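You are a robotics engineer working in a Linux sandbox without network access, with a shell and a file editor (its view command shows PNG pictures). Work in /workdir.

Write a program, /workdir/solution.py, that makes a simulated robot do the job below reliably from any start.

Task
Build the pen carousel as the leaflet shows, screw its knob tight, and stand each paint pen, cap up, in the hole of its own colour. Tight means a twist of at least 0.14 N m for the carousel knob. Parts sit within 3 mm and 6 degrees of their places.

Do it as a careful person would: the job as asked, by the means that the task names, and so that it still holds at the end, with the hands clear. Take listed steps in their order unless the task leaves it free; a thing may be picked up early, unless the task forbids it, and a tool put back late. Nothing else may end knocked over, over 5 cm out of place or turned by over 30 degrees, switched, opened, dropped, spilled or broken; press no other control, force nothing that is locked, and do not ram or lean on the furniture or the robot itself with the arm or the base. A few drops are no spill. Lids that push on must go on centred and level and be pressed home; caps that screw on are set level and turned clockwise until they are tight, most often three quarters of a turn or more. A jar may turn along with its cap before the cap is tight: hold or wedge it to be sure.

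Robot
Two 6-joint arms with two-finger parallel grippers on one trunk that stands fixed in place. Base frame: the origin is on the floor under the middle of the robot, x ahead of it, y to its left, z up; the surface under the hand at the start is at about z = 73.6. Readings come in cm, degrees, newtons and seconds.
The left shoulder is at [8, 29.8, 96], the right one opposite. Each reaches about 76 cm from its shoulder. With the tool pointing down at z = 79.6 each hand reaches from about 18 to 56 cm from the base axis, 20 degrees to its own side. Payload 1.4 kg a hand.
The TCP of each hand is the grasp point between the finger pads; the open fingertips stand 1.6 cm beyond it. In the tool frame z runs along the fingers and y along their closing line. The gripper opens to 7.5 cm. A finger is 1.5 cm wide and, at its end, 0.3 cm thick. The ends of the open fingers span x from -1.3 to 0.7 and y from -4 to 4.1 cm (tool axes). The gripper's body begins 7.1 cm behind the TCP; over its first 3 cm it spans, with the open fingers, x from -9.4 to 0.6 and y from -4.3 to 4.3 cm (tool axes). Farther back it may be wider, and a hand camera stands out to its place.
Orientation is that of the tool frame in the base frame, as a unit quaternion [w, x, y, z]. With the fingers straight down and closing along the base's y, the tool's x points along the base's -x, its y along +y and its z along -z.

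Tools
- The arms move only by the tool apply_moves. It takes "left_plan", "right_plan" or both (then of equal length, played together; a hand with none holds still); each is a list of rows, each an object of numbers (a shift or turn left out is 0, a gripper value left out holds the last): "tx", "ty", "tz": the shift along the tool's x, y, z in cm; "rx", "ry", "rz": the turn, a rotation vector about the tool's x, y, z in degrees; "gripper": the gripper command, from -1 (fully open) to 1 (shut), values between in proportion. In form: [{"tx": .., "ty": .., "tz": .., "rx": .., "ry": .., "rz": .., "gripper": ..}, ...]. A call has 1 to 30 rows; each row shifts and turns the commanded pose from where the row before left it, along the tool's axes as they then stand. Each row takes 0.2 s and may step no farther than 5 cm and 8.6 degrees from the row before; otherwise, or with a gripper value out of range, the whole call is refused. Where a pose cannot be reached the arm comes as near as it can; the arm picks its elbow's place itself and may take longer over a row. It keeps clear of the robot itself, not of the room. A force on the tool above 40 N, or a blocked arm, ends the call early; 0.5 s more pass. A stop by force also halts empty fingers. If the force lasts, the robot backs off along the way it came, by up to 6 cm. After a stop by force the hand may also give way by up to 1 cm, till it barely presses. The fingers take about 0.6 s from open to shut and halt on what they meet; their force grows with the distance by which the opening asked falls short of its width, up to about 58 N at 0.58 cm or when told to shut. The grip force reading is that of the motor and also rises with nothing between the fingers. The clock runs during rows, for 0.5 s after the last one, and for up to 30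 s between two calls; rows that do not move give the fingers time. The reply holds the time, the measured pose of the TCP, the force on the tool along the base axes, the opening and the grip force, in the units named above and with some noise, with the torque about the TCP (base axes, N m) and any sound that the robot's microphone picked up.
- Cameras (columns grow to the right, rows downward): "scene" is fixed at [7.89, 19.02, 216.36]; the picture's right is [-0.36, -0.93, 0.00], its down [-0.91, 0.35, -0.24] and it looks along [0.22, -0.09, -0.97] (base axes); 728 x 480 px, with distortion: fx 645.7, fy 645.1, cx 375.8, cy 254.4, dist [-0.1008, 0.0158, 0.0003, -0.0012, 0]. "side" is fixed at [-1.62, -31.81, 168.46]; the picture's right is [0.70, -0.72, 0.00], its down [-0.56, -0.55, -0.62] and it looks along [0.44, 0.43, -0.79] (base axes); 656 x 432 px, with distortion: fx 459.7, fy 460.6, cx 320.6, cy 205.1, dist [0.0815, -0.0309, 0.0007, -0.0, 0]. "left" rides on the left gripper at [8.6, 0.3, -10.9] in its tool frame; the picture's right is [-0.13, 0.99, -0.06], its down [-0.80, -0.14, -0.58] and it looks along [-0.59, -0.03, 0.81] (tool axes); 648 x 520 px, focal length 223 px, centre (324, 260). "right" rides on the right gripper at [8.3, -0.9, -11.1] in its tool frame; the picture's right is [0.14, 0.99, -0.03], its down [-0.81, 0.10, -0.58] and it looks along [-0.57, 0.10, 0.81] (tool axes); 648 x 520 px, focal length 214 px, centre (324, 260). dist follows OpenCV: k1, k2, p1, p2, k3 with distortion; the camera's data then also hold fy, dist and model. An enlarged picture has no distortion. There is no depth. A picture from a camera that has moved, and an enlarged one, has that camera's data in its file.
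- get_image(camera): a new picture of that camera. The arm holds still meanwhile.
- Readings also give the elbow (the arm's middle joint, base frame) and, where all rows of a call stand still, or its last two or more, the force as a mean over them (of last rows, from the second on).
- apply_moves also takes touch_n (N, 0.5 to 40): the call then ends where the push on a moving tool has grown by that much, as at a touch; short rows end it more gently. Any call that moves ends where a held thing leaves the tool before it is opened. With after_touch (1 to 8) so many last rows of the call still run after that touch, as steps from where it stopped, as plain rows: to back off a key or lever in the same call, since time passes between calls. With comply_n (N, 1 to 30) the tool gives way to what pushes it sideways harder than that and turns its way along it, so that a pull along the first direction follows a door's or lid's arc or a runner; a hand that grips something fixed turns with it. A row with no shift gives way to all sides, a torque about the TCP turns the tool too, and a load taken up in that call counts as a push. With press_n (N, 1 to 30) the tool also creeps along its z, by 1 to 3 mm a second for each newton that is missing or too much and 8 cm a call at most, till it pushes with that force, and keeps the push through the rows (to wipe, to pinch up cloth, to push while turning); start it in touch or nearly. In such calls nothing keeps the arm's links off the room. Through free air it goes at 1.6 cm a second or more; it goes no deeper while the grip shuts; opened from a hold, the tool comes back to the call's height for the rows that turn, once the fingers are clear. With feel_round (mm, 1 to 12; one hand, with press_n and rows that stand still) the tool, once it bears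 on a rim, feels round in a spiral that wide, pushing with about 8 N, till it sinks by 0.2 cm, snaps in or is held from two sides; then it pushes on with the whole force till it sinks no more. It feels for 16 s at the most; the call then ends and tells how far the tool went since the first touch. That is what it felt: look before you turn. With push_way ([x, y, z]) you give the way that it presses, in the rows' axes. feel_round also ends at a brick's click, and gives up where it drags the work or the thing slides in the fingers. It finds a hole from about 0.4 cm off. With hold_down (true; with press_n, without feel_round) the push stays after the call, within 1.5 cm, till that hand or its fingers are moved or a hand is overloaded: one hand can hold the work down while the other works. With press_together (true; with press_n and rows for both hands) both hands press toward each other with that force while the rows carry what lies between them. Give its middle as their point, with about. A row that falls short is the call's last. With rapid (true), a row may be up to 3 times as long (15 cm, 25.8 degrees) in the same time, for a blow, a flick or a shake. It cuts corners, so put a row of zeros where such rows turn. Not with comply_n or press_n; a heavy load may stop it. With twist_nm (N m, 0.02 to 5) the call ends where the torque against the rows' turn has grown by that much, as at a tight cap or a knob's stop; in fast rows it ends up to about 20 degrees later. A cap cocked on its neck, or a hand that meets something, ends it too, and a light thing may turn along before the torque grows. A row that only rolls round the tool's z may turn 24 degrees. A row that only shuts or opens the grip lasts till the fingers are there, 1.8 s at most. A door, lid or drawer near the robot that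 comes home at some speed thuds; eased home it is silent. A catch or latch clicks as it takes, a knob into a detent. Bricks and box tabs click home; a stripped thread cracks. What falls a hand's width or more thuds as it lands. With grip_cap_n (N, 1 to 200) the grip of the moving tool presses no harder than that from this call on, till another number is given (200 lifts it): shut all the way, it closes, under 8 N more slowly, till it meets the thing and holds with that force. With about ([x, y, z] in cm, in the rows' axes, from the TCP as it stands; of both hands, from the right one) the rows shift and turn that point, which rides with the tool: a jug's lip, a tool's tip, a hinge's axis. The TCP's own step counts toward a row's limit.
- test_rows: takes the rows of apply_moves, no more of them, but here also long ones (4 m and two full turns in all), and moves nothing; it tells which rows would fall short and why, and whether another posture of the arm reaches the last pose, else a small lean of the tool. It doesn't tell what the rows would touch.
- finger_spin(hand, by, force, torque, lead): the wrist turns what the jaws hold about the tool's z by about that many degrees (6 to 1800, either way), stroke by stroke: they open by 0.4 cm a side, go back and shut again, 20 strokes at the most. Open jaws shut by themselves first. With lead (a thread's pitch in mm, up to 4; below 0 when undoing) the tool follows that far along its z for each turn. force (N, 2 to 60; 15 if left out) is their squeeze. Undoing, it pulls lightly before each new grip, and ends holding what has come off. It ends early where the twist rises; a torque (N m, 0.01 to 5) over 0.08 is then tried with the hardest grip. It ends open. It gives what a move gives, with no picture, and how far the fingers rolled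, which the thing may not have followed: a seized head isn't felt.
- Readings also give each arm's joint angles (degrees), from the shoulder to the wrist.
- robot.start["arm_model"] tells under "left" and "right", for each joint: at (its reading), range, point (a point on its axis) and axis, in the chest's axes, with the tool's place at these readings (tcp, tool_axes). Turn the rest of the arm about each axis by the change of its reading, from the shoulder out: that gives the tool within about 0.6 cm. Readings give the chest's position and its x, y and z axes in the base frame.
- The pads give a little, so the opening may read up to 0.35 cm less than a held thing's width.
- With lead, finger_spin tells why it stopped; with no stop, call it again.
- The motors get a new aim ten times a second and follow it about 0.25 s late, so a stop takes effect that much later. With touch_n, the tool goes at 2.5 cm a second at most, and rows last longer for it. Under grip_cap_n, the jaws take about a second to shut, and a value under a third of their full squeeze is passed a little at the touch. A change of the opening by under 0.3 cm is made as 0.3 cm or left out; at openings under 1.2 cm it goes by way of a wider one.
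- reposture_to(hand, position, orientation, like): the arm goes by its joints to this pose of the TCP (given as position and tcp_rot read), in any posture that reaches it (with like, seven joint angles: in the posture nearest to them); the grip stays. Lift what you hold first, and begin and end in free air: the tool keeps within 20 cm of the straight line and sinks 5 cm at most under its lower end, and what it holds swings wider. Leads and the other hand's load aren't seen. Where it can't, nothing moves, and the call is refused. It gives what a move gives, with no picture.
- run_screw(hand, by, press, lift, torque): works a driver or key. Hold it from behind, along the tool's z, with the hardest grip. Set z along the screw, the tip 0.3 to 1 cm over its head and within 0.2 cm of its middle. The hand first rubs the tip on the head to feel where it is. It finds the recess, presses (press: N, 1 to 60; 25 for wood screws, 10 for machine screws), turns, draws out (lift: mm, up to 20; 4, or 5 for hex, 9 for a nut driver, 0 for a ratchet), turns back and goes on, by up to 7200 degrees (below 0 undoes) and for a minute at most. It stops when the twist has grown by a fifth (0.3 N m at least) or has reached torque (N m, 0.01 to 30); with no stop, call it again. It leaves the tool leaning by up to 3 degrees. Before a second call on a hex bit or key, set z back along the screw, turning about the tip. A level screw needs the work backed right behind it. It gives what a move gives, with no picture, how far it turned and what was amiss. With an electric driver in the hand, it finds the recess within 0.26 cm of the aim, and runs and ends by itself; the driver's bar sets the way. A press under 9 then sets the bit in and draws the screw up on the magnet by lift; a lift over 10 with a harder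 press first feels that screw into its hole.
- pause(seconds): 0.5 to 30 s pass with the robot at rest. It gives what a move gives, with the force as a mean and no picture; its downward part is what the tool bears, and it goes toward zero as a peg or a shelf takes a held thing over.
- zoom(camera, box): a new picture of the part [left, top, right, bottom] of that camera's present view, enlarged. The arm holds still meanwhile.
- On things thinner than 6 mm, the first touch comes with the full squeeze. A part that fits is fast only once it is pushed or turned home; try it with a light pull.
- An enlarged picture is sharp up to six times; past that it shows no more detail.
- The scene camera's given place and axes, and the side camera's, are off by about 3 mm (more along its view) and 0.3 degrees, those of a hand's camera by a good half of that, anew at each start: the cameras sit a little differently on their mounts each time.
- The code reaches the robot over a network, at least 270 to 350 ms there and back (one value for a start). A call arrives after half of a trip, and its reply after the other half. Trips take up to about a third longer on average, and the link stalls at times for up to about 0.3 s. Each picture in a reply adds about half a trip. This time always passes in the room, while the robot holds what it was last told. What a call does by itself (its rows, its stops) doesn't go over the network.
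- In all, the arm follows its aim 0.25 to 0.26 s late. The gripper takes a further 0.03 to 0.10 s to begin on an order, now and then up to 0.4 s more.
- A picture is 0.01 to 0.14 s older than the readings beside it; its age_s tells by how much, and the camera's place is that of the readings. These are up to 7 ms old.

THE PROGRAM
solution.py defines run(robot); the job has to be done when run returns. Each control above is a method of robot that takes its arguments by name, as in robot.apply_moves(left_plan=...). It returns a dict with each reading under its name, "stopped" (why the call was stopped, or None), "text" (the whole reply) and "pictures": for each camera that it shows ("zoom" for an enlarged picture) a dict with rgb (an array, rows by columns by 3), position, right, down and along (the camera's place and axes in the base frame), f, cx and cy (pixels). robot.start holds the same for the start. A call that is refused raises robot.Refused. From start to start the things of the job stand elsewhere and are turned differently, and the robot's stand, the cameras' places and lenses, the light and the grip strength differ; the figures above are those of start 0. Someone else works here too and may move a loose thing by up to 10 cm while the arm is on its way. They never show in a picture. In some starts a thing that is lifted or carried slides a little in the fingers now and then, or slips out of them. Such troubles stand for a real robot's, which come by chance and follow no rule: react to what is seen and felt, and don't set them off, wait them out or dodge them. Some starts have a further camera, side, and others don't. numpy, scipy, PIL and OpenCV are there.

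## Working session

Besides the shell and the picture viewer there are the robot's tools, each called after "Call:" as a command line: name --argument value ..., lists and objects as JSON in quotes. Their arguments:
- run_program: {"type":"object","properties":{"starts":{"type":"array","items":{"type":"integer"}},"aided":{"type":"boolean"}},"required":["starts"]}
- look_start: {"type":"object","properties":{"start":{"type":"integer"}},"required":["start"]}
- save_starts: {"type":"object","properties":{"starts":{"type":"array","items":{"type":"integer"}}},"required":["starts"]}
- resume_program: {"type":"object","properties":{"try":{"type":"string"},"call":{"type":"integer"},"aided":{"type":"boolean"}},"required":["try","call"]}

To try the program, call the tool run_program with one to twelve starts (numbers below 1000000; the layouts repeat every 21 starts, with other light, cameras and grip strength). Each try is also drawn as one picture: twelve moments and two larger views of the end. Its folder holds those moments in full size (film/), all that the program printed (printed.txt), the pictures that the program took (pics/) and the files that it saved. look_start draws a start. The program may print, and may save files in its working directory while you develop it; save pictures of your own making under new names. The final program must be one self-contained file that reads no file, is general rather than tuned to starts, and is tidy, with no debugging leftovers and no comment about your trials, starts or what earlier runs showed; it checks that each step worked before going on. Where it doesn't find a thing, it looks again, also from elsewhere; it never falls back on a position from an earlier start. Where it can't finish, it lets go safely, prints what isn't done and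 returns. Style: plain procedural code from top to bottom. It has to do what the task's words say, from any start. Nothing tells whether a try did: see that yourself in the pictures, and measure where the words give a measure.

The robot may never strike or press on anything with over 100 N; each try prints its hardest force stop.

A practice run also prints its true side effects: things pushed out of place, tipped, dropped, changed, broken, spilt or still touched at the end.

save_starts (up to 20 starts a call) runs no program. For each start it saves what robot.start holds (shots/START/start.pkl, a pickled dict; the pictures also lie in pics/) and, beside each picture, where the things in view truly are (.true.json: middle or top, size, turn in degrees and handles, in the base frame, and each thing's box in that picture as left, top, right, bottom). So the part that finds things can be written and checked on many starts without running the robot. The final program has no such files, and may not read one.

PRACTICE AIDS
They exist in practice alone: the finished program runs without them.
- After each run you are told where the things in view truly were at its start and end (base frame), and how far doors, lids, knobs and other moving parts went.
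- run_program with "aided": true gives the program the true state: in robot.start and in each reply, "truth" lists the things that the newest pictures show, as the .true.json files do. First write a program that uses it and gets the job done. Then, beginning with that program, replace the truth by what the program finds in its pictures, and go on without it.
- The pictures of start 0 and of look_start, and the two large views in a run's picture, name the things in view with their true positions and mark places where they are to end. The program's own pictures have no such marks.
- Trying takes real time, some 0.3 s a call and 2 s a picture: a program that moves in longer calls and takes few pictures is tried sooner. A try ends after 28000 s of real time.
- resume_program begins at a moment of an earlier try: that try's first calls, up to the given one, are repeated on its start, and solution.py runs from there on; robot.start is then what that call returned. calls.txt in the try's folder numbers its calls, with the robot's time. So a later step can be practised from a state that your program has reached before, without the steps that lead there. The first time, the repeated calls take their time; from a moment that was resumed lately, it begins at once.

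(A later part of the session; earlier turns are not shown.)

```bash
cd /workdir && cat src/60_find.py
```

```text
# ---------------------------------------------------------------- finding things

def middle_of(job, name, pose):
    return apply(pose, UP * job.scale * SHAPES[name].height / 2)


def size_of(job, name):
    return job.scale * np.hypot(SHAPES[name].radius, SHAPES[name].height / 2)


def upright(pose):
    return bool(pose[2, 2] > 0.7)


def reversed_pose(job, name, pose):
    return pose @ shift(job.scale * SHAPES[name].height * UP) @ turn("x", 180)


def hole_depth(job):
    """How deep a pen goes into the wheel, on the mat or on the spindle."""
    return job.scale * (HOLES[0, 2] + (SEATS["colour wheel"] - PEN_SEAT) * (job.poses["colour wheel"][2, 3] > job.mat_z + 3))


def off_mat(job, points):
    """How far points lie outside the mat's outline; negative within it."""
    local = apply(inv(job.base), points)[..., :2]
    return (np.concatenate([local, -local], -1) - job.mat_edges).max(-1)


def mat_grid(job, step, margin):
    return apply(job.base, grid(*(np.arange(-job.mat_edges[k + 2] - margin, job.mat_edges[k] + margin, step) for k in (0, 1))))


def from_above(views):
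    return [view for view in views if view.camera == "scene"]


def balance(job, views):
    """Notes the mat's colour in each view, as the grey that other colours are judged against."""
    for view in views:
        pixels = project(view, mat_grid(job, 2, -1))
        pixels = pixels[in_picture(view, pixels)]
        view.ground = np.median(sample(view.rgb, pixels) if len(pixels) > 40 else view.rgb[::8, ::8].reshape(-1, 3), 0) + 1


def tints(view, points):
    """The colours at points of a balanced view (see TINTS); NaN outside the picture."""
    pixels = project(view, points)
    found = np.log(sample(view.rgb, pixels) / view.ground + 0.1) @ [[1 / 3, 1, -0.5], [1 / 3, 0, 1], [1 / 3, -1, -0.5]]
    return np.where(in_picture(view, pixels)[..., None], found, np.nan)


def off_colour(name, views, points):
    """How far, from 0 to 1, the colours at points are from a part's own."""
    misses = norm((np.array([tints(view, points) for view in views]) - TINTS[name]) * [0.8, 1, 1])
    return np.clip(np.nan_to_num(misses, nan=0.6) - 0.3, 0, 1).mean()


def peaks(score, count, apart):
    """The highest values of an image and their pixels."""
    score, found = score.copy(), []
    for _ in range(count):
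        _, value, _, pixel = cv2.minMaxLoc(score)
        found.append((value, np.array(pixel)))
        cv2.circle(score, pixel, int(apart), -9, -1)
    return found


def round_spots(view, radii, z, count):
    """The best circles of each radius that a view shows at height z, as (score, radius, middle)."""
    zoom = min(1, 2.5 / min(radii))
    near = np.zeros(PLAN_SIZE[::-1], np.uint8)
    cv2.circle(near, to_plan(view.pose[:3, 3]).astype(int).tolist(), int(1.5 * (view.pose[2, 3] - z) / PLAN_STEP), 1, -1)
    plan = plan_view(view, view.rgb, z)
    x, y, w, h = cv2.boundingRect(near * plan[..., 1])
    if min(w, h) < 40:
        return []
    field, spots = edge_field(SimpleNamespace(rgb=plan[y:y + h, x:x + w]), zoom), []
    for radius in radii:
        size = radius * zoom / PLAN_STEP
        down, across = np.mgrid[-int(size) - 3:int(size) + 4, -int(size) - 3:int(size) + 4]
        ring = np.exp(-2 * (np.hypot(across, down) - size) ** 2 + 2j * np.arctan2(down, across))
        votes = (cv2.filter2D(field[..., 0], -1, ring.real) + cv2.filter2D(field[..., 1], -1, ring.imag)) / np.float32(np.abs(ring).sum())
        spots += [(score, radius, from_plan((pixel + 0.5) / zoom - 0.5 + [x, y], z)) for score, pixel in peaks(votes, count, size)]
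    return spots


def find_base(job, views):
    """Finds the carousel's base roughly, as the best dark disc of its size."""
    spots = []
    for view in views:
        for score, radius, middle in round_spots(view, SHAPES["base"].radius * np.arange(0.88, 1.13, 0.03), job.mat_z + 0.8, 2):
            rings = middle + radius * np.multiply.outer([0.7, 1.2], heading(np.arange(0, 360, 10)))
            inside, outside = np.median(sample(view.rgb[..., 0], project(view, rings)), 1)
            spots.append((score * (inside < 0.9 * outside), radius, middle))
    score, radius, middle = max(spots, key=lambda spot: spot[0], default=(0, 0, 0))
    if score > 0.55:
        job.scale, job.base = radius / SHAPES["base"].radius, shift(middle - 0.8 * UP)
    return score > 0.55


def mat_edge(job, views, angle, about_at, half_length):
    """Where the grey mat gives way to the wooden table along a heading from the base, and how sharply."""
    distances = about_at + np.arange(-4, 4, 0.1)
    points = apply(job.base @ turn("z", angle), grid(distances, half_length * np.linspace(-1, 1, 60)))
    total, count = 0, 1e-3
    for view in views:
        pixels = project(view, points)
        warmth, seen = np.log(sample(view.rgb, pixels) + 10.0) @ [1, 0, -1], in_picture(view, pixels)
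        total += ((warmth[:, 4:] - warmth[:, :-4]) * (seen[:, 4:] & seen[:, :-4])).sum(0)
        count += (seen[:, 4:] & seen[:, :-4]).sum(0)
    return (total / count).max(), distances[2 + (total / count).argmax()]


def find_mat(job, views):
    """Turns the base's frame square with the mat, and measures how far the mat reaches behind, left, ahead and right."""
    job.base = job.base @ turn("z", max(np.arange(-45, 45, 0.3), key=lambda angle: mat_edge(job, views, angle + 180, 19.5, 35)))
    sides = ((0, 13.5, 35), (90, 40.5, 15), (180, 19.5, 35), (270, 40.5, 15))
    job.mat_edges = np.array([mat_edge(job, views, *side)[1] for side in sides])


def measure_base(job, views):
    """Measures the base's pose and, on it, the size of all the parts."""
    near = nearest_views(views, apply(job.base, 6 * UP), 9, 8)
    fits = [locate(SHAPES["base"], [job.base], job.scale * share, near, [0.6, 0.6, 0.8, 0.3, 0.3, 0, 0.02])
            for share in np.arange(0.92, 1.04, 0.016)]
    fit = max(fits, key=lambda fit: fit.found.mean())
    fit = fit_shape(SHAPES["base"], fit.pose, fit.scale, near, [0.3, 0.3, 0.3, 1, 1, 0, 0.02])
    job.base, job.scale, job.mat_z = fit.pose, fit.scale, fit.pose[2, 3]
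    return fit.found.mean() > 0.45


def resting_poses(job, name, view, spot, tipped):
    """The ways that a part seen at a spot may rest there, on the mat or beside it."""
    radius, height = job.scale * SHAPES[name].radius, job.scale * SHAPES[name].height
    beyond = off_mat(job, spot)
    floor = apply(job.base, apply(inv(job.base), spot) * [1, 1, 0])[2]
    floors = [floor] * bool(beyond < 0.7) + [floor - MAT_THICKNESS] * bool(beyond > 0)
    rests = [(z, 0, way) for z in floors for way in ((0, 10, 20) if name == "colour wheel" else (0,))]
    if tipped:
        two_sided = name in ("knob", "nib dish")
        rests = [(z, 90, way) for z in floors for way in range(0, 360 if two_sided else 180, 30)]
        rests += [(z, 180, 0) for z in floors if two_sided]
        rests += [(floor - MAT_THICKNESS, 25, way) for way in range(0, 360, 45) if abs(beyond) < radius]
    poses = []
    for z, tilt, way in rests:
        rise = height / 2 * abs(np.cos(np.radians(tilt))) + radius * np.sin(np.radians(tilt))
        middle = at_height(view, spot, z + 1.4 * rise) - 0.4 * rise * UP
        poses.append(shift(middle) @ turn("z", way) @ turn("y", tilt) @ shift(-height / 2 * UP))
    return poses


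def likely_spots(job, name, views):
    """Round spots of a part's size and colour that no known thing accounts for, each with the view that shows it."""
    radius, spots = job.scale * SHAPES[name].radius, []
    for view in views:
        for score, _, middle in round_spots(view, [radius], job.mat_z + 1.2, 12):
            rim = middle + (radius - 0.25) * heading(np.arange(0, 360, 10))
            if off_mat(job, middle) < 14:
                spots.append((score - 0.6 * off_colour(name, [view], rim), middle, view))
    taken = [(middle_of(job, other, pose), size_of(job, other)) for other, pose in job.poses.items() if other in SEATS]
    taken += [(job.base[:3, 3], 3)] + [(apply(rack, hole), 2) for rack in job.racks for hole in job.scale * RACK_HOLES]
    chosen = []
    for score, middle, view in sorted(spots, key=lambda spot: -spot[0]):
        if score > 0.2 and len(chosen) < 5 and all(norm((middle - place)[:2]) > room for place, room in taken):
            chosen.append((middle, view))
            taken.append((middle, 1.2 * radius))
    return chosen


def weigh_poses(job, name, guesses, views, spread):
    """Fits a part round the most promising guesses; gives (merit, name, pose) for each."""
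    shape, weighed = SHAPES[name], []
    skin = PEN_PAINT if name in PENS else shape.points - 0.2 * unit(shape.points - shape.height / 2 * UP)
    searched = sorted((search_shape(shape, guess, job.scale, views, spread) for guess in guesses), key=lambda found: -found[1])
    for pose, score in searched[:3]:
        fit = fit_shape(shape, pose, job.scale, views, spread, 0.15)
        merit = (score + 2 * fit.found.mean()) / 3 - 0.6 * off_colour(name, views, apply(sized(fit.pose, job.scale), skin))
        weighed.append((merit, name, fit.pose))
    return weighed


def find_parts(job, names, views):
    """Looks for parts from above, tells them apart by shape and colour in all views, and notes their poses."""
    finds = []
    for tipped in (False, True):
        for name in names:
            if name in job.poses or tipped and size_of(job, name) > 5:
                continue
            spread = [0.45, 0.45, 0.2, 5, 5, 8, 0] if tipped else [0.4, 0.4, 0.1, 0.3, 0.3, 3 * (name == "colour wheel"), 0]
            for spot, view in likely_spots(job, name, from_above(views))[:3 if tipped else 5]:
                near = nearest_views(views, spot, size_of(job, name), 6)
                finds += weigh_poses(job, name, resting_poses(job, name, view, spot, tipped), near, spread) if near else []
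        for merit, name, pose in sorted(finds, key=lambda find: -find[0]):
            free = all(norm(middle_of(job, name, pose) - middle_of(job, *other)) > 1.6 for other in job.poses.items())
            if name not in job.poses and free and merit > (0.25 if tipped else 0.6):
                job.poses[name] = pose


def upright_pen_votes(job, views, feet):
    """How well the views show both flanks of a standing pen above each of the points."""
    total, count = np.zeros(feet.shape[:2], np.float32), np.full(feet.shape[:2], 2, np.float32)
    for view in views:
        field, way = edge_field(view, 1), feet - view.pose[:3, 3]
        flank, flanks = 0.6 * job.scale * unit(np.cross(way, UP)), []
        for side in (flank, -flank):
            low, high = (project(view, feet + side + z * job.scale * UP) for z in (6, 13.3))
            ax, ay = np.moveaxis(unit(high - low), -1, 0)
            edges = np.mean([sample(field, pixels) for pixels in np.linspace(np.float32(low), np.float32(high), 6)], 0)
            flanks.append(edges[..., 0] * (ay ** 2 - ax ** 2) - edges[..., 1] * 2 * ax * ay)
        weight = in_picture(view, low) * in_picture(view, high) * np.clip(norm(high - low) / 30 - 0.5, 0, 1.5)
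        total += weight * np.minimum(*flanks)
        count += weight
    return total / count


def find_pens(job, views):
    """Finds the two racks by their rows of pens, and tells the pens apart by their colours."""
    feet = mat_grid(job, 0.2, 3)
    votes = upright_pen_votes(job, views, feet)
    votes = cv2.GaussianBlur(votes, (0, 0), 0.7) - cv2.GaussianBlur(votes, (0, 0), 6)
    racks = []
    for angle in np.arange(0, 180, 1.5):
        steps = apply(turn("z", angle), job.scale * RACK_HOLES / 0.2)
        each = np.array([cv2.warpAffine(votes, np.c_[np.eye(2), step[:2]], votes.shape[::-1]) for step in steps])
        racks += [(value, feet[y, x], angle) for value, (x, y) in peaks(each.mean(0) + 0.5 * each.min(0), 2, 80)]
    racks.sort(key=lambda rack: -rack[0])
    racks = [racks[0], next(rack for rack in racks if norm(rack[1] - racks[0][1]) > 15)]
    if racks[1][0] < 0.18:
        return
    job.racks = [shift(middle - job.base[:3, 3]) @ job.base @ turn("z", angle) for _, middle, angle in racks]
    poses = np.vstack([rack @ shift(job.scale * RACK_HOLES) for rack in job.racks])
    painted = poses[:, None, :3, 3] + job.scale * PEN_PAINT[-4:]
    seen = np.nanmedian([tints(view, painted) for view in views], (0, 2))
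    misses = norm((PEN_TINTS - PEN_TINTS.mean(0))[:, None] - (seen - seen.mean(0))) ** 2
    job.poses.update(zip(PENS, poses[linear_sum_assignment(misses)[1]]))


def lying_pens(job, view):
    """The best pairs of parallel edges on the mat in a view, as (score, the pose of a pen lying between them)."""
    z, half = job.mat_z + 0.6, 6 * job.scale
    plan = plan_view(view, view.rgb, z)
    x, y, w, h = cv2.boundingRect(plan[..., 1].copy())
    if min(w, h) < 40:
        return []
    field, found = edge_field(SimpleNamespace(rgb=plan[y:y + h, x:x + w]), 0.5), []
    cells = 2 * PLAN_STEP * grid(np.arange(-34, 35), np.arange(-34, 35))
    for angle in np.arange(0, 180, 3):
        edges = field @ np.float32(-heading(2 * angle)[:2])
        along, across = cells @ heading(angle), cells @ heading(angle + 90)
        lines = [np.exp(-((across - side * job.scale) / 0.17) ** 2) * (abs(along) < half) for side in (0.6, -0.6)]
        score, pixel = peaks(np.minimum(*(cv2.filter2D(edges, -1, line / line.sum()) for line in lines)), 1, 0)[0]
        middle = from_plan(2 * pixel + 0.5 + [x, y], z)
        found.append((score, shift(middle) @ turn("z", angle) @ turn("y", 90) @ shift(-middle_of(job, PENS[0], np.eye(4)))))
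    return found


def find_pen(job, name, views):
    """Looks for one pen in the vacant holes and lying about, and notes its pose."""
    holes = [rack @ shift(hole) for rack in job.racks for hole in job.scale * RACK_HOLES]
    holes += [job.poses["colour wheel"] @ shift(hole - hole_depth(job) * UP) for hole in job.scale * HOLES]
    lying = sorted((found for view in from_above(views) for found in lying_pens(job, view)), key=lambda found: -found[0])
    taken, finds = [middle_of(job, pen, job.poses[pen]) for pen in PENS if pen in job.poses], []
    for pose in holes + [pose for score, pose in lying if score > 0.25]:
        middle = middle_of(job, name, pose)
        if len(taken) < 32 and off_mat(job, middle) < 12 and all(norm(middle - other) > 2 for other in taken):
            taken.append(middle)
            guesses, spread = [pose], [0.15, 0.15, 0.5, 2, 2, 0, 0]
            if not upright(pose):
                guesses, spread = [pose, reversed_pose(job, name, pose)], [0.5, 0.5, 0.4, 3, 3, 3, 0]
            near = nearest_views(views, middle, size_of(job, name), 6)
            finds += weigh_poses(job, name, guesses, near, spread) if near else []
    merit, _, pose = max(finds, key=lambda find: find[0], default=(0, name, None))
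    if merit > 0.3:
        job.poses[name] = pose
```

```bash
cd /workdir && cat src/70_plan.py src/75_survey.py
```

```text
# ---------------------------------------------------------------- planning

LEANS, SPINS = np.arange(-130, 131, 5.0), turn("z", np.arange(180, -180, -10.0))


def width_of(job, name):
    return job.scale * HOLDS[name][0]


def obstacles(job, without=None):
    """Balls (x, y, z, radius) that fill the things on the table and the space under them."""
    tops = [(apply(rack, job.scale * (grid(np.linspace(-7.6, 7.6, 20), np.linspace(-4.9, 4.9, 13)) + RACK_TOP * UP)), 0)
            for rack in job.racks]
    for name, pose in [("base", job.base), *job.poses.items()]:
        for _, radius, bottom, top in job.scale * SHAPES[name].tubes if name != without else ():
            if radius < 0.7:
                tops.append((apply(pose, np.outer(np.linspace(bottom + 0.3, top - 0.3, 16), UP)), radius))
            for ring in np.arange(radius, 0.7, -2):
                circle = ring * heading(np.arange(0, 360, (30 if ring == radius else 110) / ring))
                tops.append((apply(pose, [circle + top * UP, circle + bottom * UP]), 0))
    balls = np.vstack([np.insert(points.reshape(-1, 3), 3, radius, 1) for points, radius in tops])
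    balls = (balls - np.outer(np.arange(18), [0, 0, 1, 0])[:, None]).reshape(-1, 4)
    balls = balls[np.argsort(-balls[:, 2])][:np.sum(balls[:, 2] > job.mat_z - 1)]
    return np.float32(balls[np.unique((balls / [0.3, 0.3, 1, 0.3]).round() @ [1, 1e3, 1e6, 1e9], return_index=True)[1]])


def clearance(job, tools, opening, balls, load=None):
    """How far the gripper and its load stay from the balls at each pose, counted up to 3 cm."""
    least = np.full(len(tools), 3.0)
    for first in range(0, len(tools), 100):
        local = apply_all(np.float32(inv(tools[first:first + 100])), balls[:, :3])
        which, ball = np.nonzero((abs(local[..., 1]) < 9) & (abs(local[..., 0]) < 14) & (abs(local[..., 2] + 9) < 14))
        np.minimum.at(least, first + which, gripper_distance(local[which, ball], opening) - balls[ball, 3])
    if load:
        shape, local = SHAPES[load.name], apply_all(inv(tools @ load.grip), balls[:, :3]) / job.scale
        outside = np.maximum(norm(local[..., :2]) - shape.radius, abs(local[..., 2] - shape.height / 2) - shape.height / 2)
        least = np.minimum(least, (job.scale * outside - balls[:, 3]).min(1))
    return least


def headroom(job, tools, opening):
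    """For each pose, how high the gripper stays above mat and table, and how far it strays behind or beside the mat."""
    corners, doubt = apply_all(tools, gripper_corners(opening)), 0.05 * np.maximum(-gripper_corners(opening)[:, 2], 0)
    x, y, z = np.moveaxis(apply(inv(job.base), corners), -1, 0)
    behind, left, ahead, right = job.mat_edges
    beside = np.maximum(y - left, -y - right)
    over_table = np.max([beside, x - behind, -x - ahead], 0) > 0.15
    astray = np.maximum(x - behind - 0.4 * z, np.minimum(beside - 4, corners[..., 0] - 36))
    return (z + MAT_THICKNESS * over_table - doubt).min(-1), np.maximum(astray.max(-1), 0)


def strain(job, hand, tools, margin=1.0):
    """How awkward tool poses are for an arm; infinite where it cannot take them."""
    readings = reading_for(job, hand, tools)
    joints, room = arm_joints(hand, readings), joint_room(hand, readings)
    cost = (joints[..., 4] / 40) ** 2 + (joints[..., 5] / 80) ** 2 + np.maximum(12 - room, 0) / 5
    fine = (room > 3 * margin) & (trunk_room(readings) > 0.9 * margin) & (SIDE[hand] * joints[..., 0] > 5 * margin - 92)
    return np.where(fine, cost, np.inf)


def raised(job, hand, tool, height):
    """A pose lifted by as much of that height as the arm reaches."""
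    column = lifted(tool, np.linspace(0, max(height, 0), 16))
    return column[np.cumprod(np.isfinite(strain(job, hand, column[1:], 0.3))).sum()]


def route(job, hand, start, goal, opening, load):
    """The poses of a way up from the start, across and down to the goal that keeps clear of all things; or None."""
    balls, best, most_room = obstacles(job, load and load.name), None, 0.4
    bottoms = [min(apply(pose, gripper_corners(opening))[:, 2].min(), (pose @ load.grip)[2, 3] if load else np.inf)
               for pose in (start, goal)]
    for pull in (0, 7, 14, 21):
        for level in job.mat_z + 2.5 + job.scale * np.array([3, 7, 14, SPINDLE_TOP, 16.8, 20]):
            ends = [raised(job, hand, pose, level - bottom) for pose, bottom in zip((start, goal), bottoms)]
            across = joint_path(job, hand, *ends)
            inward = unit((shoulder(hand) - across[:, :3, 3]) * [1, 1, 0]) + 0.3 * UP
            across = shift(pull * inward * np.sin(np.linspace(0, np.pi, len(across)))[:, None]) @ across
            if np.isfinite(across).all() and np.isfinite(strain(job, hand, across[1:], 0.2)).all():
                across = in_steps([across[0], *across], 3)
                height, astray = headroom(job, across, opening)
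                room = min(clearance(job, across, opening, balls, load).min(), height.min(), 2)
                room -= 0.1 * (astray.max() - astray[[0, -1]].max())
                if room > most_room:
                    best, most_room = [across[0], *across, across[-1], goal], room
                if room > 1.9:
                    return best
    return best


def grips_for(job, name, x=-0.15, z=0.9, higher=0.0):
    """The poses of a thing in the tool, one for each lean, with its axis through the point (x, 0, z)."""
    lean = np.radians(LEANS)
    tips = np.max([(corner - x) * np.sin(lean) for corner in (-0.9, 0.6)], 0) + (1.45 - z) * np.cos(lean)
    return inv(tool_pose(np.outer(job.scale * HOLDS[name][1] + higher + tips, UP), 0, LEANS) @ shift([-x, 0, -z]))


def site_at(job, name, pose, holder=None, entry=0.0, slack=0.0):
    """A place for a thing. It slides onto or into its holder for `entry` cm, and may be let go `slack` cm early."""
    balls = obstacles(job, name)
    away = norm(balls[:, :2] - middle_of(job, name, pose)[:2])
    top = balls[away < job.scale * SHAPES[name].radius + 6, 2].max(initial=0)
    return SimpleNamespace(pose=pose, holder=holder, entry=entry, slack=slack, clear=max(top + 2.5 - pose[2, 3], 3),
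                           balls=balls[away < 30])


def best_holds(job, hand, name, site, grips):
    """For each grip the best side from which to hold a thing at a site: cost, tool pose, early release and clearance."""
    either_way = name in REVERSIBLE and not upright(site.pose)
    poses = np.vstack([pose @ SPINS for pose in [site.pose, reversed_pose(job, name, site.pose)][:1 + either_way]])
    tools, opening = poses @ inv(grips)[:, None], width_of(job, name) + 0.8
    above = np.full(tools.shape[:2], np.inf)
    within = (tools[..., 2, 2] < -0.1) & (joint_room(hand, tools) > -8)
    above[within] = strain(job, hand, lifted(tools[within], max(site.clear, 5)))
    above += ((np.degrees(np.arccos(-0.999 * tools[..., 2, 2])) - (50 if name in PENS else 35)) / 35) ** 2
    table = np.zeros(above.shape + (3,)) + [np.inf, 0, 0]
    for early in np.arange(0, site.slack + 0.1, 0.6):
        left = (above / 2 + 0.5 * early < table[..., 0].min(1, keepdims=True)) & (table[..., 2] < 1)
        trial = lifted(tools[left], early)
        room, (height, astray) = clearance(job, trial, opening, site.balls), headroom(job, trial, opening)
        cost = (above[left] + strain(job, hand, trial)) / 2 + 0.5 * early + 8 * np.maximum(1 - room, 0) ** 2 + 0.3 * astray
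        cost += np.where((room > 0.05) & (height > -0.15), 10 * np.maximum(0.1 - height, 0), np.inf)
        table[left] = np.where((cost < table[left][:, 0])[:, None], np.c_[cost, 0 * room + early, room], table[left])
    best = np.arange(len(grips)), table[..., 0].argmin(1)
    return [SimpleNamespace(name=name, hand=hand, grip=grip, tool=tool, cost=cost, early=early, room=room)
            for grip, tool, (cost, early, room) in zip(grips, tools[best], table[best])]


def wheel_hole(job, name, index):
    """A hole of the wheel, as a site for a pen."""
    wheel, depth = job.poses["colour wheel"], hole_depth(job)
    return site_at(job, name, wheel @ shift(job.scale * HOLES[index] - depth * UP), "colour wheel", depth, max(depth - 2.7, 0))


def home_sites(job, name):
    """Where a part or pen belongs; for the knob, where its thread begins."""
    if name in PENS:
        return [wheel_hole(job, name, PENS.index(name))]
    seat = THREAD_START if name == "knob" else SEATS[name]
    return [site_at(job, name, job.base @ shift(job.scale * seat * UP), "base", job.scale * (SPINDLE_TOP - seat), np.clip(12 - seat, 0, 6))]


def vacant(job, name, sites):
    feet = [job.poses[pen][:3, 3] for pen in PENS if pen != name and pen in job.poses]
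    return [site for site in sites if all(norm(site.pose[:3, 3] - foot) > 1.5 for foot in feet)]


def wheel_sites(job, name):
    return vacant(job, name, [wheel_hole(job, name, index) for index in range(len(HOLES))])


def rack_sites(job, name):
    depth = job.scale * (RACK_TOP - RACK_HOLES[0, 2])
    return vacant(job, name, [site_at(job, name, rack @ shift(hole), "rack", depth) for rack in job.racks for hole in job.scale * RACK_HOLES])


def spare_sites(job, name, lying):
    """Places where a thing can be set down for a while: standing and, if asked for, lying any way round."""
    balls, room = obstacles(job, name), size_of(job, name) + 2
    spots = [shift(spot - job.base[:3, 3]) @ job.base for spot in mat_grid(job, 7, -room - 1).reshape(-1, 3)
             if norm(balls[:, :2] - spot[:2]).min() > room and spot[0] < job.base[0, 3] + room]
    sites = rack_sites(job, name) + wheel_sites(job, name) if name in PENS else [site_at(job, name, spot) for spot in spots]
    on_side = turn("y", 90) @ shift(-job.scale * np.array([SHAPES[name].radius, 0, SHAPES[name].height / 2]))
    if spots and lying:
        sites += [site_at(job, name, RANDOM.choice(spots) @ spin @ on_side) for spin in SPINS]
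    return sites


def plan_move(job, name, goals):
    """The best hand, grip and side for taking a thing to one of the goals or, failing that, to a spare site first."""
    moves, source = [], site_at(job, name, job.poses[name])
    spare_height = min(job.scale * (SHAPES[name].height - HOLDS[name][1]), 1.5)
    for extra, x, z, higher in ((0, -0.15, 0.9, 0), (2, 0.15, 1.15, 0), (2, -0.4, 1.15, 0), (3, -0.15, 0.9, 0.5 * spare_height)):
        grips = grips_for(job, name, x, z, higher)

        def holds_at(site):
            holds = [hold for hand in SIDE for hold in best_holds(job, hand, name, site, grips)]
            return holds, np.array([hold.cost for hold in holds])

        holds, taking = holds_at(source)
        taking += extra + RANDOM.uniform(0, job.setbacks, len(taking))
        putting = [holds_at(goal)[1] for goal in goals]
        options = [(taking + costs, goal) for costs, goal in zip(putting, goals)]
        if np.min(taking + putting) > taking.min() + np.min(putting) + 7:
            for site in spare_sites(job, name, not upright(source.pose)):
                resting = holds_at(site)[1]
                options.append((taking + resting + np.min(resting + putting) + 5, site))
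        moves += [(costs.min(), holds[costs.argmin()], site) for costs, site in options]
        cost, hold, site = min(moves, key=lambda move: move[0])
        if cost < 7 + extra:
            break
    return (hold, site) if cost < np.inf else (None, None)


# ---------------------------------------------------------------- looking round

# Viewpoints of a hand: behind the carousel's base, to the hand's own side, above the mat, lean, and yaw to its own side.
VIEWPOINTS = [(-19, 30, 23, 10, 0), (-7, 32, 27, 35, 30), (-2, 24, 22, 40, -25), (-15, 18, 26, 20, -40),
              (-3, 14, 23, 25, 10), (-21, 10, 22, 5, 25), (-11, 6, 28, 45, -10), (-2, 2, 22, 35, 35),
              (-14, -2, 22, 20, 0), (-5, 0, 25, 45, -30), (-19, 16, 22, 35, 45), (-11, 26, 22, 15, -15)]


def parked(hand):
    return tool_pose(shoulder(hand) + 24 * heading(85 * SIDE[hand]) + 6 * UP, 85 * SIDE[hand], 15)


def travel(job, hand, goal, opening=None, load=None):
    """Takes a hand to a pose on a way that keeps clear of all things; tells whether it arrived."""
    for _ in range(3):
        way = route(job, hand, aim_of(job, hand), goal, opening or gap(job, hand), load)
        if way is None or load and not holding(job, load):
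            break
        if glide(job, hand, way, opening=opening, give=0.8):
            return True
    return False


def holding(job, load):
    return abs(gap(job, load.hand) + 0.1 - width_of(job, load.name)) < 0.45


def park(job, hand):
    return norm((aim_of(job, hand) - parked(hand))[:3, 3]) < 6 or travel(job, hand, parked(hand), WIDE_OPEN)


def swing_to(job, hand, goal):
    """Takes a hand to a pose by its joints, high above the table."""
    return glide(job, hand, joint_path(job, hand, aim_of(job, hand), goal)[1:], give=0.8)


def whole_view(job):
    return take_view(job, "scene", (0, 0, *job.lenses["scene"]["rgb"].shape[1::-1]))


def overviews(job):
    """Enlarged views from the scene camera that cover the mat and the table round it."""
    middles = [(x, y, 0) for x in (-14, 10) for y in (-36, -12, 12, 36)] + [(26, 0, 0)]
    return [look_at(job, "scene", middle, 18.5) for middle in apply(job.base, middles)]


def tour(job, offset):
    """Plain views from both hands at all viewpoints, shifted by an offset, and some enlarged ones of the base."""
    plain, enlarged = [], []
    for hand, side in SIDE.items():
        for i, (x, y, z, lean, yaw) in enumerate(VIEWPOINTS):
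            point = apply(job.base, np.add([x, side * y, z], offset))
            azimuth = bearing_of(point - shoulder(hand))
            poses = tool_pose(point - np.outer(sorted(range(-12, 30), key=abs), heading(azimuth)), azimuth + side * yaw, lean)
            poses = poses[np.isfinite(strain(job, hand, poses))]
            if len(poses) and swing_to(job, hand, poses[0]):
                plain.append(take_view(job, hand))
                if i % 5 == 3:
                    enlarged.append(look_at(job, hand, apply(job.base, 7 * UP), 11))
        swing_to(job, hand, parked(hand))
    return plain, enlarged


def survey(job):
    """Calibrates the arms and cameras and finds the base, the mat, the pens and the parts; tells whether it could."""
    for hand in SIDE:
        swing_to(job, hand, parked(hand))
    for offset in ((0, 0, 0), (-3, 2, 2), (2, -2, 3)):
        whole = whole_view(job)
        if not find_base(job, [whole]):
            continue
        find_mat(job, [whole])
        above = overviews(job)
        plain, enlarged = tour(job, offset)
        if calibrate(job, above + plain, enlarged + [whole]) and measure_base(job, above + plain + enlarged):
            find_mat(job, above)
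            balance(job, above + plain + [whole])
            job.ground = whole.ground
            find_pens(job, above + plain)
        if job.racks:
            find_parts(job, list(SEATS), above + plain + [whole])
            return True
    return False


def search(job, name, thorough):
    """Looks for a thing anew, from above and, if thorough, from the hands too."""
    if all(park(job, hand) for hand in SIDE):
        views = overviews(job) + [whole_view(job)]
        if thorough:
            views += tour(job, [*RANDOM.uniform(-3, 3, 2), 3])[0]
        balance(job, views)
        if name in PENS:
            find_pen(job, name, views)
        else:
            find_parts(job, [part for part in SEATS if part not in job.poses], views)


def screens_for(job, name):
    """The things that may hide a thing, as shapes with their sized poses."""
    return [(SHAPES[other], sized(pose, job.scale)) for other, pose in [("base", job.base), *job.poses.items()] if other != name]


def close_view(job, camera, name, pose):
    return look_at(job, camera, middle_of(job, name, pose), size_of(job, name) + 1.3)


def sighted(job, name, guesses, views, spread):
    """The pose near a guess at which the views show a thing; None if the last of them doesn't show it there."""
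    fit = locate(SHAPES[name], guesses, job.scale, views, spread, screens_for(job, name))
    return fit.pose if fit.found[-1] > 0.25 else None


def note_wheel(job, pose):
    """Turns the wheel and its pens about the spindle to match a pose seen; gives that motion."""
    wheel = job.poses["colour wheel"]
    motion = spun_like(wheel, pose) @ inv(wheel)
    for name in ["colour wheel"] + PENS:
        if name in job.poses and upright(job.poses[name]) and norm((job.poses[name] - wheel)[:2, 3]) < 7:
            job.poses[name] = motion @ job.poses[name]
    return motion


def follow_wheel(job):
    """Sees from above, by its holes and their colours, how the wheel is turned; gives its motion since last seen."""
    wheel = job.poses["colour wheel"]
    view = altered(close_view(job, "scene", "colour wheel", wheel), ground=job.ground)
    pose = sighted(job, "colour wheel", wheel @ turn("z", [0, -10, 10]), [view], [0.15, 0.15, 0.05, 0, 0, 3, 0])
    if pose is None:
        return None
    poses = pose @ turn("z", np.arange(0, 360, 30))
    patches = job.scale * (HOLES + 1.06 * heading(np.arange(0, 360, 30))[:, None])
    misses = [np.fmin(norm(tints(view, apply(pose, patches)) - PEN_TINTS), 0.8).mean() for pose in poses]
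    return note_wheel(job, poses[np.argmin(misses) if min(misses) < misses[0] - 0.12 else 0])
```

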